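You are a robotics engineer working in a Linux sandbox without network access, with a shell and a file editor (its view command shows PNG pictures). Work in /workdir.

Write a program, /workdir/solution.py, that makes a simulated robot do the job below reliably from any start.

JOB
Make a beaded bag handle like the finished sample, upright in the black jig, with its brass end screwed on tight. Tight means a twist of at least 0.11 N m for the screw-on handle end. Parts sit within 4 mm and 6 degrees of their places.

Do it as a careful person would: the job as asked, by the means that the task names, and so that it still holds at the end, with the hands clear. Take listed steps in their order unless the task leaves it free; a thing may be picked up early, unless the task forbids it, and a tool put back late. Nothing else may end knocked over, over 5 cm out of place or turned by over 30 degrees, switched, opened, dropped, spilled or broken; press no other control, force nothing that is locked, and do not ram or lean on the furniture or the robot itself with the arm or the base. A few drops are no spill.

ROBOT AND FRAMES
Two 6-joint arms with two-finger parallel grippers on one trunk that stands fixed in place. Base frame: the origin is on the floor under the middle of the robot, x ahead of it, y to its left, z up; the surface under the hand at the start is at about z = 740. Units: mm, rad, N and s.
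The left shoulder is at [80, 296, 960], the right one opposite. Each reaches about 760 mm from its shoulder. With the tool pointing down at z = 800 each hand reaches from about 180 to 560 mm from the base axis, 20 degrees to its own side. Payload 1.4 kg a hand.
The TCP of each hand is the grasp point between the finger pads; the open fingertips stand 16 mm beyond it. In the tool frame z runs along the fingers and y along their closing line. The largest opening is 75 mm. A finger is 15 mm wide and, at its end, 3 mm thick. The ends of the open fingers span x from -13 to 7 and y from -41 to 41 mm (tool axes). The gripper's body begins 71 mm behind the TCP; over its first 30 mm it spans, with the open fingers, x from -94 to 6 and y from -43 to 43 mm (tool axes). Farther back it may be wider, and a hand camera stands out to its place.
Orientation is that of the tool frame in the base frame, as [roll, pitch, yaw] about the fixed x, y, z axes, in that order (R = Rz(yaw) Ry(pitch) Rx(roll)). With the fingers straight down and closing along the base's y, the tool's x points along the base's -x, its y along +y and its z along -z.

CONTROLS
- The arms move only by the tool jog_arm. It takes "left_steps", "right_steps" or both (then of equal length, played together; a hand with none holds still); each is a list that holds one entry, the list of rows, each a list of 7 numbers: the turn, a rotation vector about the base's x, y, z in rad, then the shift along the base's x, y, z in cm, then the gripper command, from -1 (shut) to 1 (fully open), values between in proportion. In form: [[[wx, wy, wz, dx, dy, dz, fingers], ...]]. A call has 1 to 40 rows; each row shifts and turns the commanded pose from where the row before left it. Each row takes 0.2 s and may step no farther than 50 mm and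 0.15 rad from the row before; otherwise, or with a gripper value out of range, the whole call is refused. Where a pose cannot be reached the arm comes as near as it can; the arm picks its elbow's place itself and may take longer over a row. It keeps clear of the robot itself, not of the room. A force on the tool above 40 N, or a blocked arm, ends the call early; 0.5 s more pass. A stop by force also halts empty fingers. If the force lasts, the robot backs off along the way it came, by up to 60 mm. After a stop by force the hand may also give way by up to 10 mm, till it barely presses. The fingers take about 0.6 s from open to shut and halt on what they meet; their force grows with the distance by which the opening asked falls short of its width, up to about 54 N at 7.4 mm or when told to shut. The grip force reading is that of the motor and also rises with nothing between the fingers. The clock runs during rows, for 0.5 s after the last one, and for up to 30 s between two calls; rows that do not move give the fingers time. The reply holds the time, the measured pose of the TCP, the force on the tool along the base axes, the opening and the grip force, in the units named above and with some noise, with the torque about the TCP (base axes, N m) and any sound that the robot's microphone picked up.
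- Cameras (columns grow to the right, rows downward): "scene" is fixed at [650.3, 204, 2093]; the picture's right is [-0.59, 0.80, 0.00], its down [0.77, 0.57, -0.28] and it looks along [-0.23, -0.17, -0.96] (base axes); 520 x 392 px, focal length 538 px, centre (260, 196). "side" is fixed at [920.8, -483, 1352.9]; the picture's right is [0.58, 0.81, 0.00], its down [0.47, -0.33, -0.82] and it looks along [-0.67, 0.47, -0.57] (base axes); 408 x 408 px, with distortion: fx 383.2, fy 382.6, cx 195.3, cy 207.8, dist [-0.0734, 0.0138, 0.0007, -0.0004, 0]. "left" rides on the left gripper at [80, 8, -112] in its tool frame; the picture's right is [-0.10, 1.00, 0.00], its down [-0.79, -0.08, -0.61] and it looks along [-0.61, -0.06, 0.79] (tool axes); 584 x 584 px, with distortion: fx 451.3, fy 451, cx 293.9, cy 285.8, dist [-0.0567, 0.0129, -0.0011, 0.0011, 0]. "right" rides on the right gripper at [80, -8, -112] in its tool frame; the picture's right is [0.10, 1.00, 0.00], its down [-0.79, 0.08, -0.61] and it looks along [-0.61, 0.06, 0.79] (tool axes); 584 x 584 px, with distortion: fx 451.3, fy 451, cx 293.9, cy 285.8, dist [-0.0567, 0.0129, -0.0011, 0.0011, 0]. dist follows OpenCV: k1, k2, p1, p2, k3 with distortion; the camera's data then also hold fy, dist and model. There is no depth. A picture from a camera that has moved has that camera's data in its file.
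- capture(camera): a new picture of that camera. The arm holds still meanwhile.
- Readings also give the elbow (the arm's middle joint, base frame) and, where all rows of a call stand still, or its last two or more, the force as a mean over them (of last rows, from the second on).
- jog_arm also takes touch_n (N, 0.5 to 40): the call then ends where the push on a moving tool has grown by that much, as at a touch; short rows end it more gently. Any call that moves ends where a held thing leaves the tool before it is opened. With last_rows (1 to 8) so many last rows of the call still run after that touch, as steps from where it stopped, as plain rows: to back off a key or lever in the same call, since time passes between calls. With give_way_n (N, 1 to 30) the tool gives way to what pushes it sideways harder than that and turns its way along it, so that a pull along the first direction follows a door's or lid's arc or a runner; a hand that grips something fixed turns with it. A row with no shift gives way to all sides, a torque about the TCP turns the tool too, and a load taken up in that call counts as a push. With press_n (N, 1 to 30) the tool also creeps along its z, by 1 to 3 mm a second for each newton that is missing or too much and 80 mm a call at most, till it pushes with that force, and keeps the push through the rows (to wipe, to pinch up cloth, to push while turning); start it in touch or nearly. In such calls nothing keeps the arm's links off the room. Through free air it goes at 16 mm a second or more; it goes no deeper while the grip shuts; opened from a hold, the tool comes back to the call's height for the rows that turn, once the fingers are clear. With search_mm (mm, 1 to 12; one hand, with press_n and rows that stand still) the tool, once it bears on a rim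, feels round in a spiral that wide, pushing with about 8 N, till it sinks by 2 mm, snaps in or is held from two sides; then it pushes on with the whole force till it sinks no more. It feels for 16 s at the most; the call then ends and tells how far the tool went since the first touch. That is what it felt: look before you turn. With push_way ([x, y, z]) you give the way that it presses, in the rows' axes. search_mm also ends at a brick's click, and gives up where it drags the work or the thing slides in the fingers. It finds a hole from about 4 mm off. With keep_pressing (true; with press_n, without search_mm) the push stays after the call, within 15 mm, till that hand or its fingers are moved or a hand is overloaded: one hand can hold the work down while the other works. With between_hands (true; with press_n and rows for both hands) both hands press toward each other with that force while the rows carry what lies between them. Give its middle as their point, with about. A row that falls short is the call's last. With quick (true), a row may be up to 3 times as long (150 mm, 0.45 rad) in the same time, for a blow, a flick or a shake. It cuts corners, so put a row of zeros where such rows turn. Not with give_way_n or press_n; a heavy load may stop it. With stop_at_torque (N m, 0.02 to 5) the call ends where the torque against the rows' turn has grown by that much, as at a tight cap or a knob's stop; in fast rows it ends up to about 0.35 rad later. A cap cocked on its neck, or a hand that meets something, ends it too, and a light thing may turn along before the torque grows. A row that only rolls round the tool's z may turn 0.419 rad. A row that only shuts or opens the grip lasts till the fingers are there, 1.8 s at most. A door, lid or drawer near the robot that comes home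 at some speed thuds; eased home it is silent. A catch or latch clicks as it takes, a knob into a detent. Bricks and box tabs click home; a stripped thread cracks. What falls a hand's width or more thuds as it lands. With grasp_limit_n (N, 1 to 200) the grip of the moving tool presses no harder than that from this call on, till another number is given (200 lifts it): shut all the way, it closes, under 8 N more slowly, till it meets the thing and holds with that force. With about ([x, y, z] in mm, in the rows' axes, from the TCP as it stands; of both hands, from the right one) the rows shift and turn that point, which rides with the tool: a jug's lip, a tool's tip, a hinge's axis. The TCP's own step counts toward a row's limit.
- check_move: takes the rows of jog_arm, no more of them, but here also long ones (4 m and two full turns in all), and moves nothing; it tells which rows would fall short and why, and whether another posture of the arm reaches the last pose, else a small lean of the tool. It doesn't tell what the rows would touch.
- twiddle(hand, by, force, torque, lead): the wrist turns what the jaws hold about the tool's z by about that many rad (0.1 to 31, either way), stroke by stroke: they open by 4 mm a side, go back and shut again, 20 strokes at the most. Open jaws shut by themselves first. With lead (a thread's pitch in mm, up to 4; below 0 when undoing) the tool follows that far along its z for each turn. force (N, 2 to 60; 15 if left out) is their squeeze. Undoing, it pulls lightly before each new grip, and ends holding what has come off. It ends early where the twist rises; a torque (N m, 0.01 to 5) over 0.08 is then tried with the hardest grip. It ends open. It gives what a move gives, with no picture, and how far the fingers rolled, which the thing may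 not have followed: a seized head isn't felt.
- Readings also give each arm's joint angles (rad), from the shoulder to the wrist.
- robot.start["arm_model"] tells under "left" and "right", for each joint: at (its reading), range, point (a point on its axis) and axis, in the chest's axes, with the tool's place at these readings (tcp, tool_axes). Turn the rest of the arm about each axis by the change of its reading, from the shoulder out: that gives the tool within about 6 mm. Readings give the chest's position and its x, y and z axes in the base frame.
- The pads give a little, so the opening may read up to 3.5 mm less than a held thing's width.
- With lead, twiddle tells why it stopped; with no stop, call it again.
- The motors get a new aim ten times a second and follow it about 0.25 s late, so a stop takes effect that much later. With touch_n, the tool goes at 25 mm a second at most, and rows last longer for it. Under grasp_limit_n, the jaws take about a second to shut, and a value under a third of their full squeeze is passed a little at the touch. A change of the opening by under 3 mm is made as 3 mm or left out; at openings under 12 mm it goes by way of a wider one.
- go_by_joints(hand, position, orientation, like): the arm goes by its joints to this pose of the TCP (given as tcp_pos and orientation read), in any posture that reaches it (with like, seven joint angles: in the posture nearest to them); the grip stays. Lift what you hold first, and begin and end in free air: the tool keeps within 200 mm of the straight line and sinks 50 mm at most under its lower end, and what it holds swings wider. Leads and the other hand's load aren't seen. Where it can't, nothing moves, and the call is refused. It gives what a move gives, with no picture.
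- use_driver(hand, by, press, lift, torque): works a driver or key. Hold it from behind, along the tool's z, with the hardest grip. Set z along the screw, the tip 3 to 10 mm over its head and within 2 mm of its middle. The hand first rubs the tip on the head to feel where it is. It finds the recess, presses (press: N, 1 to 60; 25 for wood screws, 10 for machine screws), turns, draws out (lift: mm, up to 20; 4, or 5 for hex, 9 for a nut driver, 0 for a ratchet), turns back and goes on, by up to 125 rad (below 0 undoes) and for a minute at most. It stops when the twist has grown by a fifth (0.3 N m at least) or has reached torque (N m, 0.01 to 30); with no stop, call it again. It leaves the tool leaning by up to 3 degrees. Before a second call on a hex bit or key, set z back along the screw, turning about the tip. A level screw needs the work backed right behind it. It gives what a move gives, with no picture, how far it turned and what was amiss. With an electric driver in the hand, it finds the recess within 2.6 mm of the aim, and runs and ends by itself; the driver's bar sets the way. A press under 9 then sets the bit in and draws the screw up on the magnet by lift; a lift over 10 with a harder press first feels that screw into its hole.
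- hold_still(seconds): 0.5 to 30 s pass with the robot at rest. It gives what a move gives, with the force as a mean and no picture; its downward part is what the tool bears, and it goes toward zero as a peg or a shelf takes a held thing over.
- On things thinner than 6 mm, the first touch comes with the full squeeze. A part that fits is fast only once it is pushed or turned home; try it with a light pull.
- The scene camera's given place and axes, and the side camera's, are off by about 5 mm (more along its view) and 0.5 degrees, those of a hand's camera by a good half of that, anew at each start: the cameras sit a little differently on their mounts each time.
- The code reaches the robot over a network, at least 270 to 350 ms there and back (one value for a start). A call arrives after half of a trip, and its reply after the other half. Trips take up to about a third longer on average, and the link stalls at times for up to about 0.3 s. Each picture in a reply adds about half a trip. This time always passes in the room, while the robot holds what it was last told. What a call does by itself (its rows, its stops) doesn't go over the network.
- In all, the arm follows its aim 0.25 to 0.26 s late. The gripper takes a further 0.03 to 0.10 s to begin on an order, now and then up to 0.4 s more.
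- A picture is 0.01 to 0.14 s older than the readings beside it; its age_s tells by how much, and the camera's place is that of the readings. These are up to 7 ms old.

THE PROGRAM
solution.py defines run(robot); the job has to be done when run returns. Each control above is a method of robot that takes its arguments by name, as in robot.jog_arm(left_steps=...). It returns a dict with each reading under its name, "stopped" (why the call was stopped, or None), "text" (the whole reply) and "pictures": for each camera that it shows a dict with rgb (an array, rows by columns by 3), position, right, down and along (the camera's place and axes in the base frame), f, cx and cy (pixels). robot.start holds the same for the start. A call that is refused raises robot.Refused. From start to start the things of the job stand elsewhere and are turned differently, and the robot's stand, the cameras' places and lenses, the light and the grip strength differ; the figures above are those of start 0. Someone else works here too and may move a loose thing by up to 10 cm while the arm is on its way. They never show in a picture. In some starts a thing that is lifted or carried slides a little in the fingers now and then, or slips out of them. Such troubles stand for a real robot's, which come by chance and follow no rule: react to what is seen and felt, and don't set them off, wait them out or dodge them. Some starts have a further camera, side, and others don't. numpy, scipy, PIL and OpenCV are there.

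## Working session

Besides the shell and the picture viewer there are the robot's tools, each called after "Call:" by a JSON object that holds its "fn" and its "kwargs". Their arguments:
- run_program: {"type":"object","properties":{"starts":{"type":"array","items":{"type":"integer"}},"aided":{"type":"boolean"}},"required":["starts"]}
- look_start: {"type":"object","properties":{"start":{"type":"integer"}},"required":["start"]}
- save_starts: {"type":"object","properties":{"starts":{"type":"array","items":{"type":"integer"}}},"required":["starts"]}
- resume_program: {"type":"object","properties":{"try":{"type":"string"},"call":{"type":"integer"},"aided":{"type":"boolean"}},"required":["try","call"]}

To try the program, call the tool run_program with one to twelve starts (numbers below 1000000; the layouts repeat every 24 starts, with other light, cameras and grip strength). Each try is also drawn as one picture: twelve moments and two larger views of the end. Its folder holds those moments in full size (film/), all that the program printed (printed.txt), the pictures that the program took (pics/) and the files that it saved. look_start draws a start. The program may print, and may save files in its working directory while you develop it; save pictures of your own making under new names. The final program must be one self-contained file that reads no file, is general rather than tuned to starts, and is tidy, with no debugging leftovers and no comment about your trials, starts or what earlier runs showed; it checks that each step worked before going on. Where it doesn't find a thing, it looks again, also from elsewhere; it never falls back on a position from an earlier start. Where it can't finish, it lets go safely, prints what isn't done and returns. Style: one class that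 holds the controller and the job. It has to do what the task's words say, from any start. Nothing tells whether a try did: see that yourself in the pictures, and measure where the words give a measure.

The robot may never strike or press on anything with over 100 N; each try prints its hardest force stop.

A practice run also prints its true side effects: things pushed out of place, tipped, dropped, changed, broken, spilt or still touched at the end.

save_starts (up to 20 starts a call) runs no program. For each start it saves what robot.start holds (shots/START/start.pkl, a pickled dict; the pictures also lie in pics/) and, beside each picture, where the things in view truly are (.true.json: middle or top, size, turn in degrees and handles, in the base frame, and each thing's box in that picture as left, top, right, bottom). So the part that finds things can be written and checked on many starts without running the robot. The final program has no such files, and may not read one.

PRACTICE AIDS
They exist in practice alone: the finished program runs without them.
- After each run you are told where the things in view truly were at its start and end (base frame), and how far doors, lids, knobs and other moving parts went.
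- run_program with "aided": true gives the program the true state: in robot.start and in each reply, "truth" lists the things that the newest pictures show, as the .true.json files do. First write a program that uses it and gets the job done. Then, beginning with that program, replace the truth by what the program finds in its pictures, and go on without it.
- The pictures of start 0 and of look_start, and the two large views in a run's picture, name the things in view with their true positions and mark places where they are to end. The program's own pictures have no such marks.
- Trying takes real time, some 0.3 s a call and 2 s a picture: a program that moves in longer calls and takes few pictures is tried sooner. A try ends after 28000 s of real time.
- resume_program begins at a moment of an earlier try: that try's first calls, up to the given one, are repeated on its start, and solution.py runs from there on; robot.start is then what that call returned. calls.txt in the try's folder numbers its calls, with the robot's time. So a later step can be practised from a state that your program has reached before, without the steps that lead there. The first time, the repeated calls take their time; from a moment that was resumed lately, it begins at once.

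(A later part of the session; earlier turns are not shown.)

```bash
cd /workdir && cat src/a_geometry.py src/b_consts.py
```

```text
"""Makes a beaded bag handle: rod into the jig, beads as on the sample, brass end screwed on.

The arms' readings are a few degrees and millimetres off, so one Kalman filter estimates
the arms' errors, the cameras' mounts and the parts' poses together, by fitting the parts'
outlines to the pictures. While one hand works, the other one watches from the side.
Units are mm, rad and N; `pitch` (below level) and `heading` of a tool are in degrees.
"""
from types import SimpleNamespace

import cv2
import numpy as np
from scipy.spatial import ConvexHull
from scipy.spatial.transform import Rotation

HANDS = ("left", "right")
SIDE = {"left": 1, "right": -1}
JOINTS = [0, 1, 3, 4, 5, 6]
UP = np.array([0.0, 0.0, 1.0])
DEG = np.pi / 180
OPEN = 75.0

TABLE_Z = 740.0
BOARD_Z = 750.0
JIG_HEIGHT = 36.0
SLOT_DEPTH = 24.0
ROD_LENGTH = 214.0
ROD_SHOULDER = 32.0
ROD_REST_Z = 766.0
END_HEIGHT = 39.0
END_COLLAR = 15.0


# ---------------------------------------------------------------- rotations and arms

def turn(vector):
    return cv2.Rodrigues(np.asarray(vector, float))[0]


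def rotvec(matrix):
    return Rotation.from_matrix(matrix).as_rotvec()


def unit(vector):
    return vector / np.linalg.norm(vector, axis=-1, keepdims=True)


def level(heading):
    return np.array([np.cos(heading * DEG), np.sin(heading * DEG), 0.0])


def heading_of(vector):
    return np.arctan2(vector[1], vector[0]) / DEG


def wrap(angle, period=360.0):
    return (angle + period / 2) % period - period / 2


def tool_axes(pitch, heading):
    """Axes of a tool that points along a heading, pitched down, with a level closing line."""
    z = np.cos(pitch * DEG) * level(heading) - np.sin(pitch * DEG) * UP
    y = level(heading + 90)
    return np.stack([np.cross(y, z), y, z], 1)


def twist_about(point):
    """Maps (shift, turn about a point) to (shift at the origin, turn)."""
    matrix = np.eye(6)
    matrix[:3, 3:] = np.cross(point, np.eye(3)).T
    return matrix


def read_arm(model, chest):
    return SimpleNamespace(
        at=np.array(model["at"])[JOINTS],
        limits=np.array(model["range"])[JOINTS],
        points=np.array(model["point"])[JOINTS] + chest,
        axes=unit(np.array(model["axis"])[JOINTS]),
        tcp=np.array(model["tcp"]) + chest,
        tool=Rotation.from_matrix(np.array(model["tool_axes"]).T).as_matrix())


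def forward(arm, q):
    """Tool position and axes, and a point and the axis of each joint."""
    rot, shift, points, axes = np.eye(3), np.zeros(3), [], []
    for point, axis, angle in zip(arm.points, arm.axes, q - arm.at):
        points.append(rot @ point + shift)
        axes.append(rot @ axis)
        rot = rot @ turn(axis * angle)
        shift = points[-1] - rot @ point
    return rot @ arm.tcp + shift, rot @ arm.tool, np.array(points), np.array(axes)


def inverse(arm, position, rot, q):
    """Joint angles for a tool pose, from a first guess, and how far they miss it."""
    weight = np.array([1, 1, 1, 200, 200, 200.0])
    low, high = arm.limits[:, 0] - 0.1, arm.limits[:, 1] + 0.1
    low[2] = 0.3
    for _ in range(40):
        p, r, points, axes = forward(arm, q)
        miss = np.r_[position - p, rotvec(rot @ r.T)] * weight
        if np.linalg.norm(miss) < 0.02:
            break
        jac = np.vstack([np.cross(axes, p - points).T, axes.T]) * weight[:, None]
        step = np.linalg.solve(jac.T @ jac + 25 * np.eye(6), jac.T @ miss)
        q = np.clip(q + step * min(1.0, 0.4 / np.abs(step).max()), low, high)
    return q, np.linalg.norm(miss)


# ---------------------------------------------------------------- shapes, as convex pieces

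def piece(points):
    points = np.asarray(points, float)
    hull = ConvexHull(points)
    points = points[hull.vertices]
    centre = (points.min(0) + points.max(0)) / 2
    return SimpleNamespace(points=points, planes=np.unique(hull.equations.round(4), axis=0), centre=centre,
                           radius=np.linalg.norm(points - centre, axis=1).max())


def lathe(profile, at=(0, 0, 0)):
    angles = np.linspace(0, 2 * np.pi, 32, endpoint=False)
    return piece([np.add([r * np.cos(a), r * np.sin(a), z], at) for r, z in profile for a in angles])


def box(xs, ys, zs):
    return piece([[x, y, z] for x in xs for y in ys for z in zs])


def rounded_plate(half_x, half_y, height, radius):
    arc = np.linspace(0, np.pi / 2, 4)
    return piece([[sx * (half_x - radius + radius * np.cos(a) * np.cos(b)),
                   sy * (half_y - radius + radius * np.cos(a) * np.sin(b)),
                   height / 2 + sz * (height / 2 - radius + radius * np.sin(a))]
                  for sx in (1, -1) for sy in (1, -1) for sz in (1, -1) for a in arc for b in arc])


def tab(root, tip):
    """The flat lug of a brass end: thin along x, with round corners at its tip."""
    way = np.sign(tip - root)
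    side = [(12, root)] + [(6 + 6 * np.cos(a), tip - way * 6 * (1 - np.sin(a))) for a in np.linspace(0, np.pi / 2, 6)]
    return piece([[x, s * y, z] for x in (-2, 2) for s in (1, -1) for y, z in side])


def bead(radius, end_radius, height, chamfer=None):
    if chamfer:
        side = [(end_radius, -height / 2), (radius, chamfer - height / 2), (radius, height / 2 - chamfer),
                (end_radius, height / 2)]
    else:
        side = [(np.sqrt(radius ** 2 - (radius ** 2 - end_radius ** 2) * t * t), t * height / 2)
                for t in np.linspace(-1, 1, 11)]
    return SimpleNamespace(radius=radius, height=height, shape=[lathe(side)])


BEADS = {
    "brown": bead(10.2, 5.0, 18.0),
    "teal": bead(12.0, 10.5, 15.0, chamfer=1.5),
    "white": bead(12.0, 6.6, 20.0),
    "pink": bead(10.8, 7.3, 20.0),
    "orange": bead(14.8, 8.0, 25.0),
    "yellow": bead(14.0, 12.2, 10.0, chamfer=2.0),
    "blue": bead(13.0, 6.9, 20.0, chamfer=9.3),
}
JIG = ([rounded_plate(40, 60, 10.2, 3), box((-22, 22), (-32, 32), (10.2, JIG_HEIGHT))]
       + [lathe([(4, 10.2), (4, 11.2)], (x, y, 0)) for x in (-30.1, 30.1) for y in (-50.1, 50.1)])
ROD = [tab(SLOT_DEPTH, 0), lathe([(8, 24), (9, 25), (9, ROD_SHOULDER - 1), (8, ROD_SHOULDER)]),
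       lathe([(2.5, ROD_SHOULDER), (2.5, ROD_LENGTH - 1), (1.6, ROD_LENGTH)])]
REST = [box((17, 26), (-25, 25), (34.5, 194.5))] + [box((-4, 17), (-20, 20), (z - 5, z + 5)) for z in (54.5, 174.5)]
END = [lathe([(8, 0), (9, 1), (9, END_COLLAR - 1), (8, END_COLLAR)]), tab(END_COLLAR, END_HEIGHT)]

# Corners of one finger in the tool frame, with y counted outward from its pad.
FINGER = np.array([[4.74, 0, 16], [-5.61, 0, 16], [5.34, 2.63, 16.25], [-6, 3, 16],
                   [7.49, 0, -8], [5.49, 7.41, -11.15], [-18.32, 0, 2.13], [-27, 6, -8],
                   [15.22, 0.37, -48.06], [5.74, 23.58, -50.49], [-54.67, 2.42, -38.85], [-60.93, 23.49, -48.51]])
FINGER_ROOT = np.array([[x, y, z] for x in (-95, 17) for y in (0, 27) for z in (-48, -71)])
HAND_BODY = [box((-94, 10), (-66, 66), (-57, -101)), lathe([(33, -101), (33, -240)], (-44, 0, 0))]
HAND_CAMERA = box((-10, 98), (-22, 22), (-104, -136))


def fingers(width, parts=(FINGER[:8], FINGER[4:])):
    return [piece((part + [0, width / 2, 0]) * [1, side, 1]) for side in (1, -1) for part in parts]


def placed(parts, position, rot):
    """Pieces carried from their own frame into the room."""
    return [SimpleNamespace(points=part.points @ rot.T + position, centre=rot @ part.centre + position, radius=part.radius,
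                            planes=np.c_[part.planes[:, :3] @ rot.T, part.planes[:, 3] - part.planes[:, :3] @ (position @ rot)])
            for part in parts]


def apart(a, b, margin):
    """Whether a face of one piece keeps the other one off by the margin."""
    if np.linalg.norm(a.centre - b.centre) > a.radius + b.radius + margin:
        return True
    return any(((two.points @ one.planes[:, :3].T).min(0) + one.planes[:, 3]).max() > margin for one, two in ((a, b), (b, a)))


def crossed(part, eye, points, margin):
    """Which lines of sight, from the eye to the points, pass through a piece grown by a margin."""
    rays = points - eye
    near = np.clip((rays @ (part.centre - eye)) / (rays * rays).sum(1), 0, 1)
    close = np.linalg.norm(eye + rays * near[:, None] - part.centre, axis=1) < part.radius + 2 * margin
    if close.any():
        gap = part.planes[:, :3] @ eye + part.planes[:, 3] - margin
        rate = rays[close] @ part.planes[:, :3].T
        meet = -gap / np.where(np.abs(rate) < 1e-9, 1e-9, rate)
        enter = np.where(rate < 0, meet, 0).max(1)
        leave = np.where(rate < 0, 1, meet).min(1)
        close[close] = np.maximum(enter, 0) < np.minimum(leave, 1)
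    return close


# ---------------------------------------------------------------- pictures

def make_view(name, picture):
    rgb = picture["rgb"]
    axes = np.array([picture["right"], picture["down"], picture["along"]], float).T
    position, rot = np.array(picture["position"], float), Rotation.from_matrix(axes).as_matrix()
    return SimpleNamespace(
        name=name, rgb=rgb, size=np.array(rgb.shape[1::-1]), position=position, rot=rot, given=(position, rot),
        f=picture["f"], dist=np.array(picture.get("dist", [0] * 5), float),
        matrix=np.array([[picture["f"], 0, picture["cx"] - 0.5],
                         [0, picture.get("fy", picture["f"]), picture["cy"] - 0.5], [0, 0, 1]]),
        image=cv2.GaussianBlur(np.sqrt(rgb.astype(np.float32) / 255 + 0.01), (0, 0), 0.7), edges=None)


def depth(view, points):
    return (points - view.position) @ view.rot[:, 2]


def project(view, points):
    local = (np.asarray(points, float) - view.position) @ view.rot
    z = np.maximum(local[..., 2], 1.0)
    x, y = local[..., 0] / z, local[..., 1] / z
    k1, k2, p1, p2, _ = view.dist
    r2 = np.minimum(x * x + y * y, 2.0)
    radial = 1 + k1 * r2 + k2 * r2 * r2
    x, y = x * radial + 2 * p1 * x * y + p2 * (r2 + 2 * x * x), y * radial + p1 * (r2 + 2 * y * y) + 2 * p2 * x * y
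    return np.stack([x, y], -1) * view.matrix.diagonal()[:2] + view.matrix[:2, 2]


def rays(view, pixels):
    flat = cv2.undistortPoints(np.asarray(pixels, float).reshape(-1, 1, 2), view.matrix, view.dist).reshape(-1, 2)
    return unit(np.c_[flat, np.ones(len(flat))] @ view.rot.T)


def in_frame(view, pixels, border=2):
    return ((pixels > border) & (pixels < view.size - 1 - border)).all(-1)


def sample(image, pixels):
    pixels = np.asarray(pixels, np.float32)
    return cv2.remap(image, pixels[..., 0], pixels[..., 1], cv2.INTER_LINEAR, borderMode=cv2.BORDER_REPLICATE)


def outline(view, corners, spacing=3.0):
    """Points along the outline of a convex piece, with their outward normals across the line of sight."""
    local = (corners - view.position) @ view.rot
    z = np.maximum(local[:, 2], 5.0)
    flat = local[:, :2] / z[:, None] * view.f
    ring = cv2.convexHull(flat.astype(np.float32), returnPoints=False).ravel()
    ring = np.r_[ring, ring[0]]
    run = np.r_[0, np.cumsum(np.linalg.norm(np.diff(flat[ring], axis=0), axis=1))]
    marks = np.arange(spacing / 2, min(run[-1], 6000), spacing)
    side = np.searchsorted(run, marks) - 1
    a, b = ring[side], ring[side + 1]
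    share = (marks - run[side]) / (run[side + 1] - run[side])
    share = share * z[a] / (share * z[a] + (1 - share) * z[b])
    points = corners[a] + (corners[b] - corners[a]) * share[:, None]
    return points, unit(np.cross(corners[b] - corners[a], points - view.position))


def find_edges(view, points, normals, window):
    """Offset (px) and strength of the best edge along each normal."""
    steps = np.arange(-window - 1, window + 1.01, 0.5)
    reach = steps * (depth(view, points) / view.f)[:, None]
    colours = sample(view.image, project(view, points[:, None] + normals[:, None] * reach[..., None]))
    slope = np.linalg.norm(colours[:, 2:] - colours[:, :-2], axis=2)
    steps = steps[1:-1]
    peak = (slope[:, 1:-1] >= slope[:, :-2]) & (slope[:, 1:-1] > slope[:, 2:])
    liking = np.sqrt(slope[:, 1:-1]) * peak * np.exp(-0.5 * (steps[1:-1] / (0.7 * window)) ** 2)
    rows, best = np.arange(len(points)), 1 + liking.argmax(1)
    before, top, after = slope[rows, best - 1], slope[rows, best], slope[rows, best + 1]
    fine = np.clip(0.5 * (before - after) / np.minimum(before - 2 * top + after, -1e-6), -1, 1)
    return steps[best] + 0.5 * fine, top * peak[rows, best - 1]


def edge_maps(view):
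    """Edge strength, from 0 to 1, across each of six directions."""
    if view.edges is None:
        gx, gy = cv2.Sobel(view.image, -1, 1, 0) / 8, cv2.Sobel(view.image, -1, 0, 1) / 8
        stretch, shear = (gx * gx - gy * gy).sum(2), (2 * gx * gy).sum(2)
        size = np.hypot(stretch, shear) + 1e-9
        strength = np.sqrt(size) / (np.sqrt(size) + 0.025)
        view.edges = [(strength * np.maximum((np.cos(a) * stretch + np.sin(a) * shear) / size, 0) ** 2).astype("f")
                      for a in np.arange(6) * np.pi / 3]
    return view.edges


def search_outline(view, points, normals, spread, middle):
    """Lays an outline on the most edges by ever finer random search among twists of this covariance and middle.

    Returns the best twist, less the middle."""
    chosen = np.unique(np.linspace(0, len(points) - 1, 120).astype(int))
    points, normals = points[chosen], normals[chosen]
    pixels = project(view, points)
    across = project(view, points + 0.3 * normals) - pixels
    bins = np.round(np.arctan2(across[:, 1], across[:, 0]) * 6 / np.pi).astype(int) % 6
    values, vectors = np.linalg.eigh(spread)
    root = vectors * np.sqrt(np.maximum(values, 0))
    flow = np.stack([(project(view, points + 0.1 * (mode[:3] + np.cross(mode[3:], points))) - pixels) / 0.1
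                     for mode in root.T]).reshape(6, -1)
    pixels = project(view, points + middle[:3] + np.cross(middle[3:], points))
    stiffness = flow @ flow.T / len(points)
    random = np.random.default_rng(0)
    blur = np.clip(np.sqrt(stiffness.trace()) / 5, 1, 7)
    trials = 1.3 * random.normal(size=(5000 if blur > 1 else 1000, 6))
    for blur in [*np.geomspace(blur, 1, 1 + int(blur ** 0.7)), 0.7]:
        disc = cv2.getStructuringElement(cv2.MORPH_ELLIPSE, (2 * int(blur / 1.5) + 1,) * 2)
        places = (pixels + (trials @ flow).reshape(len(trials), -1, 2)).astype("f")
        score = -0.004 * (trials ** 2).sum(1)
        for k in np.unique(bins):
            wide = cv2.GaussianBlur(cv2.dilate(edge_maps(view)[k], disc), (0, 0), 0.6 * blur)
            score += sample(wide, places[:, bins == k]).sum(1) / len(points)
        best = trials[np.argsort(-score)[:25]]
        jitter = np.linalg.cholesky(np.linalg.inv(4 * np.eye(6) + stiffness / (0.6 * blur) ** 2))
        trials = np.r_[best, np.repeat(best, 60, 0) + random.normal(size=(1500, 6)) @ jitter.T]
    return root @ best[0]


# ---------------------------------------------------------------- settings

STILL = (np.zeros(3), np.zeros(3))
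WORK_SPOT = np.array([550.0, 0.0, 760.0])
BACKLASH = 0.11 * DEG
# How an arm differs from its readings: the usual value of each error, and its spread.
ARM_ERRORS = {
    "offset": (np.array([0, 0.8, -0.5, 1.0, 0, 0]) * DEG, np.array([0.9, 0.9, 0.9, 3.0, 2.5, 3.0]) * DEG),
    "sag": (np.array([0, 0.3, 0, 1.8, 2.2, 0]) * DEG, np.array([0.01, 0.3, 0.3, 0.8, 0.8, 0.01]) * DEG),
    "base": (np.array([6, 0, 7.5, 0, -DEG, 0]), np.array([10, 5, 4, 0.3 * DEG, 0.4 * DEG, 0.01 * DEG])),
    "tool": (np.array([0.9, 0, -1.1]), np.full(3, 0.8)),
    "slack": (np.zeros(9), np.array([0.08 * DEG] * 3 + [0.16 * DEG] * 3 + [0.4] * 3)),
}
STRAIGHT_ELBOW = 0.42
BEAD_IN_TOOL = np.array([1.0, 0.0, 10.5])
EDGE = 0.016
MIN_POINTS = 12


def eased(full_steps):
    """Shares of a way, from 0 to 1, with a gentle start and end and no step above 1 / full_steps."""
    count = int(np.ceil(full_steps))
    if count <= 1:
        return np.array([0.0, 1.0])
    speeds = np.r_[0.25, 0.65, np.ones(count - 1), 0.65, 0.25]
    return np.r_[0, np.cumsum(speeds)] / speeds.sum()
```

```bash
cd /workdir && cat src/c_core.py
```

```text
class HandleMaker:
    """The controller (estimate, cameras, motion) and the job."""

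    def __init__(self, robot):
        self.robot = robot
        self.reading = robot.start
        chest = np.array(robot.start["chest position"], float)
        self.arms = {hand: read_arm(robot.start["arm_model"][hand], chest) for hand in HANDS}
        self.joints = {hand: self.read_joints(hand) for hand in HANDS}
        self.play = dict.fromkeys(HANDS, 0.0)
        self.opening = dict.fromkeys(HANDS, OPEN)
        self.things, self.obstacles = {}, {}
        self.blocks, self.state, self.cov = {}, np.zeros(0), np.zeros((0, 0))
        self.mounts = {}
        for name, picture in robot.start["pictures"].items():
            view = make_view(name, picture)
            if name in HANDS:
                position, rot = self.read_pose(name)
                self.mounts[name] = (rot.T @ (view.position - position), rot.T @ view.rot)
                self.declare((name, "mount"), [3.0] * 3 + [0.25 * DEG] * 3)
            else:
                self.declare((name, "mount"), [6.0] * 3 + [0.5 * DEG] * 3)
        for hand in HANDS:
            for block, (usual, spread) in ARM_ERRORS.items():
                self.declare((hand, block), spread)
                self.value(hand, block)[:] = usual

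    # ------------------------------------------------------------ the estimate

    def declare(self, key, spread):
        """Starts a block of the state afresh, with these standard deviations or this covariance."""
        spread = np.asarray(spread, float)
        if key not in self.blocks:
            self.blocks[key] = slice(len(self.state), len(self.state) + len(spread))
            self.state = np.pad(self.state, (0, len(spread)))
            self.cov = np.pad(self.cov, (0, len(spread)))
        block = self.blocks[key]
        self.state[block] = 0
        self.cov[block, :] = self.cov[:, block] = 0
        self.cov[block, block] = np.diag(spread ** 2) if spread.ndim == 1 else spread

    def value(self, *key):
        return self.state[self.blocks[key]]

    def read_pose(self, hand):
        return (np.array(self.reading[hand + "_tcp_pos"], float),
                Rotation.from_euler("xyz", self.reading[hand + "_orientation"]).as_matrix())

    def read_joints(self, hand):
        """The joint angles, refined by the finer reading of the tool's pose."""
        rounded = np.array(self.reading[hand + "_joint angles"], float)[JOINTS]
        q, miss = inverse(self.arms[hand], *self.read_pose(hand), rounded)
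        return q if miss < 1 else rounded

    def take_reading(self, reply):
        """Takes new readings; the slack in the joints changes where an arm has moved."""
        self.reading = reply
        for hand in HANDS:
            old, self.joints[hand] = self.joints[hand], self.read_joints(hand)
            moved = self.joints[hand] - old
            self.play[hand] = np.clip(self.play[hand] + moved[0], -BACKLASH, BACKLASH)
            keep = 0.995 if np.abs(moved).max() < 0.0025 else 0.85 * np.exp(-np.abs(moved).max() / 0.3)
            block = self.blocks[hand, "slack"]
            self.state[block] *= keep
            self.cov[block, :] *= keep
            self.cov[:, block] *= keep
            self.cov[block, block] += np.diag(ARM_ERRORS["slack"][1] ** 2) * (1 - keep ** 2)

    def joint_errors(self, hand, q):
        """By how much the joints truly differ from these readings, and gravity's lever on each."""
        position, rot, points, axes = forward(self.arms[hand], q)
        centre = position + rot @ [-44, 0, -130]
        lever = (axes * np.cross(centre - points, -UP)).sum(1) / 300
        errors = self.value(hand, "offset") + self.value(hand, "sag") * lever + self.value(hand, "slack")[:6]
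        errors[0] -= self.play[hand]
        return errors, lever

    def true_arm(self, hand):
        arm, base = self.arms[hand], self.value(hand, "base")
        rot = turn(base[3:])
        shift = WORK_SPOT - rot @ WORK_SPOT + base[:3] + self.value(hand, "slack")[6:]
        return SimpleNamespace(at=arm.at, limits=arm.limits, points=arm.points @ rot.T + shift, axes=arm.axes @ rot.T,
                               tcp=rot @ (arm.tcp + arm.tool @ self.value(hand, "tool")) + shift, tool=rot @ arm.tool)

    def hand_pose(self, hand):
        """The tool's true position and axes, and its twist for a change of the state."""
        errors, lever = self.joint_errors(hand, self.joints[hand])
        position, rot, points, axes = forward(self.true_arm(hand), self.joints[hand] + errors)
        by_joint = np.vstack([np.cross(points, axes).T, axes.T])
        twist = np.zeros((6, len(self.state)))
        twist[:, self.blocks[hand, "offset"]] = by_joint
        twist[:, self.blocks[hand, "sag"]] = by_joint * lever
        twist[:, self.blocks[hand, "slack"]] = np.c_[by_joint, np.eye(6, 3)]
        twist[:, self.blocks[hand, "base"]] = twist_about(WORK_SPOT)
        twist[:3, self.blocks[hand, "tool"]] = rot
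        return position, rot, twist

    def mounted_pose(self, key, hand, position, rot):
        """Pose and twist of what sits at a pose on a hand (or in the room), corrected by a block of the state."""
        if hand:
            base, axes, twist = self.hand_pose(hand)
        else:
            base, axes, twist = np.zeros(3), np.eye(3), np.zeros((6, len(self.state)))
        change = self.state[self.blocks[key]]
        position = base + axes @ (position + change[:3])
        twist[:, self.blocks[key]] = twist_about(position) @ np.kron(np.eye(2), axes)
        return position, axes @ turn(change[3:]) @ rot, twist

    def pose(self, name):
        thing = self.things[name]
        return self.mounted_pose((name, "pose"), thing.hand, thing.position, thing.rot)

    def put(self, name, shape, position, rot, spread, hand=None, pivot=(0, 0, 0)):
        """Enters a thing at a pose in the room, from where it may ride on a hand.

        `spread` tells how unsure that is, along and about the axes of the hand or the room;
        the turns are in degrees, about the point `pivot` of the thing."""
        position = np.asarray(position, float)
        if hand:
            base, axes, _ = self.hand_pose(hand)
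            position, rot = axes.T @ (position - base), axes.T @ rot
        self.things[name] = SimpleNamespace(shape=shape, hand=hand, position=position, rot=rot)
        root = twist_about(rot @ np.asarray(pivot, float)) * np.multiply(spread, [1, 1, 1, DEG, DEG, DEG])
        self.declare((name, "pose"), root @ root.T)

    def loosen(self, name, spread, hand=None, pivot=(0, 0, 0)):
        """Keeps a thing where it is believed to be, but allows that it has moved."""
        self.put(name, self.things[name].shape, *self.pose(name)[:2], spread, hand, pivot)

    # ------------------------------------------------------------ seeing

    def look(self, camera):
        """A new picture, taken when the arm has come to rest."""
        for _ in range(3):
            view = make_view(camera, self.robot.capture(camera=camera)["pictures"][camera])
            if camera not in HANDS:
                break
            position, rot = self.read_pose(camera)
            if np.linalg.norm(view.position - position - rot @ self.mounts[camera][0]) < 3.5:
                break
            self.take_reading(self.robot.hold_still(seconds=0.5))
        self.aim(view)
        return view

    def aim(self, view):
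        """Sets a view's pose from the estimate and returns its twist."""
        hand = view.name if view.name in HANDS else None
        place = self.mounts[hand] if hand else view.given
        view.position, view.rot, twist = self.mounted_pose((view.name, "mount"), hand, *place)
        return twist

    def screens(self, view, name=None):
        """What may hide a thing in a view: (pieces, position, axes, margin) of the hands and the other things."""
        found = []
        for hand in HANDS:
            if name != hand + " fingers":
                parts = fingers(self.reading[hand + "_width"], (FINGER[:8], FINGER[4:], FINGER_ROOT)) + HAND_BODY
                own = hand == view.name
                found.append((parts + ([] if own else [HAND_CAMERA]), *self.hand_pose(hand)[:2], 1.0 if own else 2.0))
        for other, thing in self.things.items():
            if other != name:
                found.append((thing.shape, *self.pose(other)[:2], 0.7))
        return found + [(parts, np.zeros(3), np.eye(3), 0.0) for parts in self.obstacles.values()]

    @staticmethod
    def unhidden(view, points, screens):
        clear = in_frame(view, project(view, points)) & (depth(view, points) > 40)
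        for parts, position, rot, margin in screens:
            eye, local = (view.position - position) @ rot, (points - position) @ rot
            for part in parts:
                clear[clear] = ~crossed(part, eye, local[clear], margin)
        return clear

    def contour(self, view, name, screens):
        """The visible outline of a thing: points, normals, and their motion (px) for a change of the state."""
        twist = -self.aim(view)
        position, rot, own_twist = self.pose(name)
        shape = self.things[name].shape
        points, normals = [], []
        for part in shape:
            p, n = outline(view, position + part.points @ rot.T)
            rest = [other for other in shape if other is not part]
            clear = self.unhidden(view, p, screens + [(rest, position, rot, 0.4)])
            points.append(p[clear])
            normals.append(n[clear])
        points, normals = np.concatenate(points), np.concatenate(normals)
        twist = twist + own_twist
        rows = np.c_[normals, np.cross(points, normals)] @ twist * (view.f / depth(view, points))[:, None]
        return points, normals, rows, twist

    def track(self, view, name, need=0.5):
        """Fits a thing's outline to a view. Keeps the fit, and returns its share of edges, if that reaches `need`."""
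        before, information = self.state.copy(), np.linalg.inv(self.cov)
        screens, random = self.screens(view, name), np.random.default_rng(0)
        best = SimpleNamespace(merit=need, share=0.0, state=before, cov=self.cov)
        for attempt in range(4):
            self.state = before + (attempt > 0) * 0.8 * np.linalg.cholesky(self.cov) @ random.normal(size=len(before))
            share, total = self.fit_outline(view, name, screens, before, information)
            merit = share - 0.003 * (self.state - before) @ information @ (self.state - before)
            if merit > best.merit:
                best = SimpleNamespace(merit=merit, share=share, state=self.state, cov=np.linalg.inv(total))
            if merit > 0.75:
                break
        self.state, self.cov = best.state, (best.cov + best.cov.T) / 2
        self.aim(view)
        return best.share

    def fit_outline(self, view, name, screens, before, information):
        """One search and refinement from the present state: the share of edges, and the information after it."""
        points, normals, rows, twist = self.contour(view, name, screens)
        if len(points) < MIN_POINTS:
            return 0.0, information
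        spread = twist @ self.cov @ twist.T
        found = search_outline(view, points, normals, spread, twist @ (before - self.state))
        self.state = before + self.cov @ twist.T @ np.linalg.pinv(spread, 1e-12) @ found
        for window in (4, 3, 2, 2, 2):
            points, normals, rows, _ = self.contour(view, name, screens)
            if len(points) < MIN_POINTS:
                return 0.0, information
            offsets, strength = find_edges(view, points, normals, window)
            trust = np.clip(strength / EDGE - 0.5, 0, 1) / (1 + (offsets / (0.35 * window)) ** 2) ** 2
            gain = rows.T * trust * min(1.0, 70 / len(points)) / 0.6 ** 2
            total = information + gain @ rows
            self.state = self.state + np.linalg.solve(total, gain @ offsets - information @ (self.state - before))
        return float(np.mean((strength > EDGE) & (np.abs(offsets) < 0.9))), total

    def calibrate_mount(self, view):
        """Finds a hand camera's place on its hand from the outline of the fingers."""
        hand, name = view.name, view.name + " fingers"
        self.put(name, fingers(self.reading[hand + "_width"]), *self.hand_pose(hand)[:2], [0.02] * 6, hand)
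        share = self.track(view, name, 0.4)
        del self.things[name]
        return share

    # ------------------------------------------------------------ moving

    def jog(self, hand, steps, **options):
        """Plays (shift, turn) steps; tells why the arm stopped early, or None."""
        grip = float(2 * self.opening[hand] / OPEN - 1)
        rows = [[*map(float, spin), *map(float, np.divide(shift, 10)), grip] for shift, spin in steps]
        for first in range(0, len(rows), 40):
            self.take_reading(self.robot.jog_arm(**{hand + "_steps": [rows[first:first + 40]]}, **options))
            if self.reading["stopped"]:
                break
        return self.reading["stopped"]

    def set_opening(self, hand, opening, **options):
        self.opening[hand] = opening
        self.jog(hand, [STILL] * 3, **options)
        return self.reading[hand + "_width"]

    def joints_for(self, hand, position, rot, margin=0.03):
        """The joint readings at which the tool truly has a pose, or None where it can't."""
        arm = self.true_arm(hand)
        guess = np.array([0, 0.5, 1.5, 0.5, np.pi / 2, 0])
        guess[0] = np.sign(arm.axes[0, 2]) * heading_of(position - arm.points[0]) * DEG
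        q, miss = inverse(arm, position, rot, guess)
        q = q - self.joint_errors(hand, q)[0]
        inside = (q > arm.limits[:, 0] + margin).all() and (q < arm.limits[:, 1] - margin).all()
        return q if miss < 0.5 and inside and q[2] > STRAIGHT_ELBOW else None

    def follow(self, hand, path, **options):
        """Leads the arm through a list of joint readings that begins with the present ones."""
        poses = [forward(self.arms[hand], q)[:2] for q in path]
        steps = [(b[0] - a[0], rotvec(b[1] @ a[1].T)) for a, b in zip(poses, poses[1:])]
        return self.jog(hand, steps + [STILL], **options)

    def hand_parts(self, hand):
        """The pieces of a hand and of what it holds, in the tool frame."""
        parts = fingers(self.reading[hand + "_width"], (FINGER[:8], FINGER[4:], FINGER_ROOT)) + HAND_BODY + [HAND_CAMERA]
        base, axes, _ = self.hand_pose(hand)
        for name, thing in self.things.items():
            if thing.hand == hand:
                position, rot, _ = self.pose(name)
                parts = parts + placed(thing.shape, (position - base) @ axes, axes.T @ rot)
        return parts

    def clear(self, hand, poses, margin, ignore=None):
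        """Whether a hand, at each of these poses, keeps a margin from the table and all else that is known."""
        other = HANDS[hand == "left"]
        around = placed(self.hand_parts(other), *self.hand_pose(other)[:2]) + sum(self.obstacles.values(), [])
        for name, thing in self.things.items():
            if name != ignore and not thing.hand:
                around += placed(thing.shape, *self.pose(name)[:2])
        parts = self.hand_parts(hand)
        return all(own.points[:, 2].min() > TABLE_Z + margin and all(apart(own, part, margin) for part in around)
                   for pose in poses for own in placed(parts, *pose))

    def joint_path(self, hand, start, goal):
        """Joint readings, a row apart, with all joints turning evenly."""
        poses = [forward(self.arms[hand], q)[:2] for q in np.linspace(start, goal, 9)]
        largest = max(max(np.linalg.norm(b[0] - a[0]) / 36, np.linalg.norm(rotvec(b[1] @ a[1].T)) / 0.12)
                      for a, b in zip(poses, poses[1:]))
        return [start + (goal - start) * share for share in eased(8 * largest)[1:]]

    def travel(self, hand, position, rot):
        """Goes to a pose through free air, raising the arm at the shoulder as far as the way needs. Tells if it could."""
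        start, goal = self.joints[hand], self.joints_for(hand, position, rot)
        if goal is None or not self.clear(hand, [(position, rot)], 6.0):
            return False
        arm = self.true_arm(hand)
        for margin in (20.0, 8.0, 0.0):
            for lift in (0.0, 0.15, 0.3, 0.5, 0.8):
                raised = np.array([0, -lift, 0, 0, 0, 0])
                stops = [start, start + raised, goal + raised, goal] if lift else [start, goal]
                path = [start] + [q for a, b in zip(stops, stops[1:]) for q in self.joint_path(hand, a, b)]
                poses = [forward(arm, q + self.joint_errors(hand, q)[0])[:2] for q in path]
                midway = [pose for pose in poses if min(np.linalg.norm(pose[0] - poses[end][0]) for end in (0, -1)) > margin]
                if self.clear(hand, midway, margin):
                    if self.follow(hand, path):
                        raise RuntimeError(f"the {hand} arm was stopped on its way: {self.reading['stopped']}")
                    return True
        return False

    def step(self, hand, shift, spin=(0, 0, 0), point=(0, 0, 0), pace=25.0, turn_pace=0.1, **options):
        """Shifts a point of the tool from where it is and turns about it, along the room's true axes."""
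        arm, path = self.true_arm(hand), [self.joints[hand]]
        true_q = path[0] + self.joint_errors(hand, path[0])[0]
        position, rot = forward(arm, true_q)[:2]
        for share in eased(max(np.linalg.norm(shift) / pace, np.linalg.norm(spin) / turn_pace))[1:]:
            axes = turn(share * np.asarray(spin)) @ rot
            true_q = inverse(arm, position + share * np.asarray(shift) + (rot - axes) @ point, axes, true_q)[0]
            path.append(true_q - self.joint_errors(hand, true_q - self.joint_errors(hand, path[-1])[0])[0])
        return self.follow(hand, path, **options)

    def go(self, hand, position, rot, point=(0, 0, 0), **options):
        """One straight move of a point of the tool to a position."""
        now, axes, _ = self.hand_pose(hand)
        spin = rotvec(rot @ axes.T)
        return self.step(hand, position - now - axes @ point, spin * (np.linalg.norm(spin) > 0.7 * DEG), point, **options)

    def viewpoint(self, hand, target, distance, pitch, heading, off_axis=22.0):
        """The tool pose from which its camera sees a target beyond the fingertips."""
        rot = tool_axes(pitch, heading)
        sight = rot @ [-np.sin(off_axis * DEG), 0, np.cos(off_axis * DEG)]
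        return target - distance * sight - rot @ self.mounts[hand][0], rot

    def watch(self, hand, target, choices):
        """Takes a camera to the first free viewpoint out of (distance, pitch, heading) choices. Tells if it could."""
        for choice in choices:
            pose = self.viewpoint(hand, target, *choice)
            if self.joints_for(hand, *pose, 0.06) is not None and self.clear(hand, [pose], 20.0) and self.travel(hand, *pose):
                return True
        return False

    def park(self, hand):
        if not self.travel(hand, np.array([330.0, 300.0 * SIDE[hand], 1000.0]), tool_axes(70, 0)):
            raise RuntimeError(f"the {hand} hand finds no free way back")
```

```bash
cd /workdir && cat src/e_job.py dev.py stubs.py x5.py x6.py build.sh
```

```text
    # ------------------------------------------------------------ handling parts

    def see(self, camera, *names):
        """Takes a picture and fits these things to it; tells whether the last of them was found."""
        view = self.look(camera)
        return [self.track(view, name) for name in names][-1] > 0

    def in_tool(self, name, point):
        """A point of a held thing, in the frame of its hand."""
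        position, rot, _ = self.pose(name)
        base, axes, _ = self.hand_pose(self.things[name].hand)
        return (position + rot @ point - base) @ axes

    def pick(self, hand, name, grip, opening, width, force):
        """Takes a thing from above and lifts it; `grip` gives the tool's pose from the thing's. Tells if it is held."""
        self.set_opening(hand, opening)
        position, rot = grip(*self.pose(name)[:2])
        if not self.travel(hand, position + 55 * UP, rot):
            return False
        for height in (25, 11, 0):
            if not self.see(hand, name):
                self.step(hand, (position[2] + 70 - self.hand_pose(hand)[0][2]) * UP)
                return False
            position, rot = grip(*self.pose(name)[:2])
            self.go(hand, position + height * UP, rot)
        for _ in range(4):
            miss = position - self.hand_pose(hand)[0]
            if abs(miss @ rot[:, 1]) < 1.2 and np.hypot(*miss[:2]) < 2.0 and -1.5 < miss[2] < 2.5:
                break
            self.step(hand, 0.9 * miss)
        held = self.set_opening(hand, 0.0, grasp_limit_n=force)
        if not width - 4.0 < held < width + 2.0:
            self.set_opening(hand, opening)
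            self.step(hand, 70 * UP)
            return False
        self.loosen(name, [1.0, 1.0, 1.0, 1.5, 1.5, 1.5], hand, self.pivot(name, hand))
        self.step(hand, 14 * UP, pace=5.0)
        self.step(hand, 60 * UP)
        return True

    def pivot(self, name, hand):
        """The point of a thing that lies between the pads."""
        position, rot, _ = self.pose(name)
        base, axes, _ = self.hand_pose(hand)
        return (base + 8 * axes[:, 2] - position) @ rot

    def regauge(self, name, turns):
        """Allows that a held thing has slid in the fingers and looks at it; tells whether it is still there."""
        hand = self.things[name].hand
        self.loosen(name, [3.0, 0.4, 3.0, *turns], hand, self.pivot(name, hand))
        return self.reading[hand + "_width"] > 1.0 and self.see(hand, name)

    def bring(self, name, point, goal, heights, sights, tolerance):
        """Steers a point of a held thing to just above a goal, looking before each move. Tells if it got there.

        `goal` gives the point's place and the turn that the thing still needs; `sights` lists (camera, things)."""
        hand = self.things[name].hand
        for attempt, height in enumerate(heights + heights[-1:] * 7):
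            if not any([self.see(*sight) for sight in sights]):
                return False
            position, rot, _ = self.pose(name)
            target, spin = goal()
            miss = target + height * UP - position - rot @ point
            if attempt >= len(heights):
                if np.hypot(*miss[:2]) < tolerance * (1 + 0.15 * (attempt - len(heights))) and abs(miss[2]) < 5:
                    return True
                miss = miss * [0.9, 0.9, abs(miss[2]) > 3]
            self.step(hand, miss, spin * (np.linalg.norm(spin) > 1.2 * DEG), self.in_tool(name, point))
        return False

    # ------------------------------------------------------------ the rod

    def rod_grip(self):
        """The tool's pose in the rod's frame, such that the arm reaches both the lying and the standing rod."""
        lying, axes, _ = self.pose("rod")
        jig, upright, _ = self.pose("jig")
        standing = jig + (JIG_HEIGHT - SLOT_DEPTH) * UP
        choices = [(tilt, lean) for tilt in (20, 15, 10, 5) for lean in range(-40, 41, 5)]
        for margin in (0.12, 0.03):
            for tilt, lean in sorted(choices, key=lambda choice: abs(choice[1]) - 0.6 * choice[0]):
                rot = tool_axes(tilt, lean)
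                position = 76 * UP - 8 * rot[:, 2]
                if all(self.joints_for("right", foot + frame @ position + rise * UP, frame @ rot, margin) is not None
                       for foot, frame in ((lying, axes), (standing, upright)) for rise in (0, 80)):
                    return position, rot
        raise RuntimeError("the rod lies out of reach")

    def stand_rod(self):
        self.find_rod()
        offset, turned = self.rod_grip()
        if not self.pick("right", "rod", lambda p, r: (p + r @ offset, r @ turned), 24.0, 5.0, 200):
            return False
        self.step("right", 40 * UP)
        jig, upright, _ = self.pose("jig")
        self.travel("right", jig + (JIG_HEIGHT + 45) * UP + upright @ offset, upright @ turned)
        if not self.regauge("rod", [10, 6, 4]):
            return False
        self.watch("left", jig + 45 * UP, [(distance, 42, -78) for distance in (250, 290, 330, 370)])

        def goal():
            position, rot, _ = self.pose("jig")
            return position + JIG_HEIGHT * UP, rotvec(rot @ self.pose("rod")[1].T)

        self.checkpoint('rod_hover')
        self.bring("rod", np.zeros(3), goal, [22, 9], [("right", "rod"), ("left", "jig", "rod")], 0.6)
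        gap = self.pose("rod")[0][2] - goal()[0][2]
        self.step("right", -(gap + 10) * UP, pace=4.0, touch_n=8)
        self.see("right", "rod"); self.see("left", "jig", "rod")
        gap = self.pose("rod")[0][2] - goal()[0][2]
        self.step("right", -(gap + SLOT_DEPTH + 4) * UP, pace=4.0, touch_n=8)
        self.see("right", "rod"); self.see("left", "jig", "rod")
        self.set_opening("right", 30.0)
        self.loosen("rod", [0.7, 0.7, 1.0, 1.2, 1.2, 3.0], pivot=(0, 0, 20))
        self.step("right", -60 * level(heading_of(self.hand_pose("right")[1][:, 2])) + 15 * UP)
        self.see("right", "rod"); self.see("left", "jig", "rod")
        return True

    # ------------------------------------------------------------ the beads

    def rod_point(self, height):
        position, rot, _ = self.pose("rod")
        return position + height * rot[:, 2]

    def radial(self, hand, position):
        return heading_of(position - self.arms[hand].points[0])

    def thread_bead(self, kind):
        bead, tip = BEADS[kind], self.rod_point(ROD_LENGTH)
        name = self.find_bead(kind)
        over_rod = self.radial("left", tip)
        pitch = next(p for p in range(49, 30, -2)
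                     if self.joints_for("left", tip + 70 * UP, tool_axes(p, over_rod), 0.1) is not None)
        opening = 2 * bead.radius + 16
        self.set_opening("left", opening)
        centre = self.pose(name)[0]

        def grip(position, _):
            return np.r_[position[:2], max(position[2], BOARD_Z + 9)] - rot @ BEAD_IN_TOOL, rot

        for swerve in sorted(range(-90, 91, 10), key=abs):
            rot = tool_axes(pitch, self.radial("left", centre) + swerve)
            poses = [(grip(centre, None)[0] + rise * UP, rot) for rise in (0, 75)]
            if all(self.joints_for("left", *pose, 0.08) is not None for pose in poses) and self.clear("left", poses, 2.0, name):
                break
        if not self.pick("left", name, grip, opening, 2 * bead.radius, 30):
            return False
        self.see("left", name)
        rot = tool_axes(pitch, over_rod)
        self.travel("left", tip + (bead.height / 2 + 38) * UP - rot @ BEAD_IN_TOOL, rot)
        if not self.regauge(name, [2, 4, 2]):
            return False
        self.loosen("rod", [0.3, 0.3, 0.3, 0.7, 0.7, 0.5], pivot=(0, 0, 20))
        mouth = -bead.height / 2 * UP

        def goal():
            return self.rod_point(ROD_LENGTH), np.zeros(3)

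        self.bring(name, mouth, goal, [21, 9], [("left", name, "rod"), ("right", name, "rod")], 0.7)
        self.say(self.true(self.truename(kind)))
        position, axes, _ = self.pose(name)
        gap = (position + axes @ mouth - goal()[0])[2]
        self.step("left", -(gap + 12) * UP, pace=4.0, touch_n=6)
        self.see("left", name, "rod"); self.see("right", name, "rod")
        seat = self.rod_point(self.stack + bead.height / 2)
        way = seat - self.pose(name)[0]
        self.step("left", way * min(1 - 2 / -way[2], (self.hand_pose("left")[0][2] - tip[2] + 74) / -way[2]), pace=12.0)
        self.set_opening("left", opening)
        self.put(name, bead.shape, seat, self.pose("rod")[1], [1.0, 1.0, 1.5, 1.5, 1.5, 1.0])
        self.step("left", -60 * level(over_rod) + 15 * UP)
        self.see("right", name)
        self.say(self.true(self.truename(kind)), self.true('handle rod'))
        del self.things[name]
        self.stack += bead.height
        self.obstacles["stack"] = placed([lathe([(16, ROD_SHOULDER), (16, self.stack - 12), (8, self.stack)])], *self.pose("rod")[:2])
        return True

# ======================================================= dev wrapper
import pickle, os, traceback, time
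np.set_printoptions(precision=2,suppress=True,linewidth=170)
class Rec:
    def __init__(s,robot): s._r=robot; s.start=robot.start; s.Refused=robot.Refused; s.log=[('start',{},robot.start)]; s.truth={}; s.n=0; s.last_truth=robot.start.get('truth')
    def __getattr__(s,name):
        def f(**k):
            r=getattr(s._r,name)(**k); s.log.append((name,k,r)); s.n+=1
            if 'truth' in r: s.last_truth=r['truth']
            return r
        return f
class Dev(HandleMaker):
    out='.'; draw=True
    def say(s,*a):
        with open(s.out+'/dbg.txt','a') as f: print(f'[{s.robot.n}]',*a,file=f)
    def true(s,name): return [t for t in s.robot.last_truth if t['name']==name]
    def track(s,view,name,need=0.55):
        p0=s.pose(name)[0]; c0=view.position.copy(); s.aim(view); u0=project(view,p0)
        r=super().track(view,name,need)
        p,R,_=s.pose(name)
        if s.draw:
            P,N,_,_=s.contour(view,name,s.screens(view,name)); sh=-1
            if len(P):
                o,q=find_edges(view,P,N,2); ok=(q>EDGE)&(np.abs(o)<0.9); sh=ok.mean()
                uv=project(view,P); lo=np.maximum(uv.min(0)-25,0).astype(int); hi=np.minimum(uv.max(0)+25,view.size).astype(int); S=float(np.clip(480/(hi-lo).max(),0.8,5))
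                im=cv2.resize(view.rgb[lo[1]:hi[1],lo[0]:hi[0]],None,fx=S,fy=S,interpolation=cv2.INTER_CUBIC)
                for u,k in zip((uv-lo+0.5)*S-0.5,ok): cv2.circle(im,(int(round(u[0])),int(round(u[1]))),1 if S>2 else 0,(0,255,0) if k else (255,0,0),-1)
                os.makedirs(s.out+'/dbg',exist_ok=True); s.k=getattr(s,'k',0)+1
                cv2.imwrite(f'{s.out}/dbg/{s.robot.n:04d}_{s.k:04d}_{view.name}_{name.replace(" ","")}.jpg',im[::-1,::-1,::-1] if view.name in HANDS else im[...,::-1])
            s.say(f'  track {view.name} {name} {r:.2f} ({sh:.2f} n={len(P)}) px',project(view,p)-u0,'pos',p,'d',p-p0,'z',R[:2,2]/DEG,'yaw %.1f'%heading_of(R[:,0]))
        return r
    def jog(s,hand,steps,**o):
        r=super().jog(hand,steps,**o); p,R,_=s.hand_pose(hand); d=s.reading
        s.say(f'jog {hand} n={len(steps)}',np.sum([a for a,b in steps],0),'->',p,'pitch %.1f head %.1f'%(np.arctan2(-R[2,2],-R[2,0])/DEG,heading_of(R[:,1])-90),'F',d[hand+'_force'],'T',d[hand+'_torque'],'w',d[hand+'_width'],d[hand+'_gripper_force'],o or '',r or '',*[f'{k}={v}' for k,v in d.items() if 'sound' in k or 'heard' in k])
        return r
    def checkpoint(s,name):
        pickle.dump({k:v for k,v in s.__dict__.items() if k!='robot'},open(f'{s.out}/ck_{name}.pkl','wb')); s.say('CHECKPOINT',name,'call',s.robot.n)
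def run(robot):
    rec=Rec(robot)
    if 'RESUME' in globals():
        d=Dev.__new__(Dev); d.__dict__.update(pickle.load(open('/workdir/runs/'+RESUME,'rb'))); d.robot=rec
    else: d=Dev(rec)
    try: experiment(d)
    except Exception: d.say(traceback.format_exc()); print(traceback.format_exc()[-400:])
    finally: pickle.dump(rec.log,open('log.pkl','wb'))
def calib(s):
    for h in HANDS: s.calibrate_mount(make_view(h,s.robot.start['pictures'][h]))
    s.put('jig',JIG,[550,0,TABLE_Z],np.eye(3),[10,10,0.1,0.05,0.05,1.5])
    jig=np.array([550,0,760.])
    s.park('right')
    for h in HANDS:
        for dist,pitch,head in ((350,66,25),(240,42,-5),(250,50,75),(380,50,45)):
            if s.watch(h,jig,[(dist,pitch,-SIDE[h]*head)]): s.see(h,'jig')
        s.park(h)
def find_rod(s):
    s.look('scene')
    r=s.true('handle rod')[0]
    R=tool_axes(0,r['yaw']-90); mid=np.array(r['centre']); foot=mid-107*R[:,2]
    s.put('rod',ROD,foot,R,[6,6,0.7,0.7,0.7,2],pivot=(0,0,107))
    hd=heading_of(mid-s.arms['right'].points[0])
    s.watch('right',mid,[(280,p,hd+45) for p in (65,55,45)]); s.see('right','rod')
    s.obstacles['rest']=placed(REST,*s.pose('rod')[:2])
Dev.find_rod=find_rod

TN={'brown':'small round bead','teal':'drum bead','white':'round bead','pink':'barrel bead','orange':'large round bead','yellow':'disc bead','blue':'bicone bead'}
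Dev.truename=lambda s,k: TN[k]
def survey_beads(s):
    s.look('scene'); s.beads={}
    for k,n in TN.items():
        for t in s.true(n):
            name=f'{k} {len(s.beads)}'; s.beads[name]=k
            s.put(name,BEADS[k].shape,[*t['centre'][:2],BOARD_Z+BEADS[k].height/2],np.eye(3),[5,5,0.3,0.5,0.5,1])
    c=np.array(s.true('bead board')[0]['centre'])
    s.watch('left',c,[(330,p,s.radial('left',c)) for p in (70,60,50)]); v=s.look('left')
    for name in s.beads: s.track(v,name)
def find_bead(s,kind):
    return [n for n,k in s.beads.items() if k==kind and n in s.things][0]
Dev.find_bead=find_bead
def beads(s,order):
    survey_beads(s); s.stack=ROD_SHOULDER
    s.set_opening('right',75); tip=s.rod_point(ROD_LENGTH)
    s.say('watch',s.watch('right',tip,[(265,p,h,38) for p in (60,55,50) for h in (59,50,40)])); s.see('right','rod')
    for k in order: s.say('BEAD',k,s.thread_bead(k))
def calib(s):
    for h in HANDS: s.calibrate_mount(make_view(h,s.robot.start['pictures'][h]))
    s.put('jig',JIG,[550,0,TABLE_Z],np.eye(3),[10,10,0.1,0.05,0.05,1.5])
    jig=np.array([550,0,760.])
    s.park('right')
    for h in HANDS:
        for dist,pitch,head in ((350,66,25),(240,42,-5),(250,50,75),(380,50,45)):
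            if s.watch(h,jig,[(dist,pitch,-SIDE[h]*head)]): s.see(h,'jig')
        s.park(h)
def find_rod(s):
    s.look('scene')
    r=s.true('handle rod')[0]
    R=tool_axes(0,r['yaw']-90); mid=np.array(r['centre']); foot=mid-107*R[:,2]
    s.put('rod',ROD,foot,R,[6,6,0.7,0.7,0.7,2],pivot=(0,0,107))
    hd=heading_of(mid-s.arms['right'].points[0])
    s.watch('right',mid,[(280,p,hd+45) for p in (65,55,45)]); s.see('right','rod')
    s.obstacles['rest']=placed(REST,*s.pose('rod')[:2])
Dev.find_rod=find_rod
def experiment(s):
    calib(s); s.checkpoint('calib')
    s.say(s.stand_rod()); s.say(s.true('handle rod')); s.checkpoint('rod')
RESUME='012_start9/ck_rod.pkl'
def experiment(s):
    beads(s,['brown','teal','white']); s.checkpoint('b3')
#!/bin/bash
# usage: build.sh experiment.py
cd /workdir; cat src/[a-y]_*.py dev.py stubs.py $1 > solution.py; python3 -m py_compile solution.py
```

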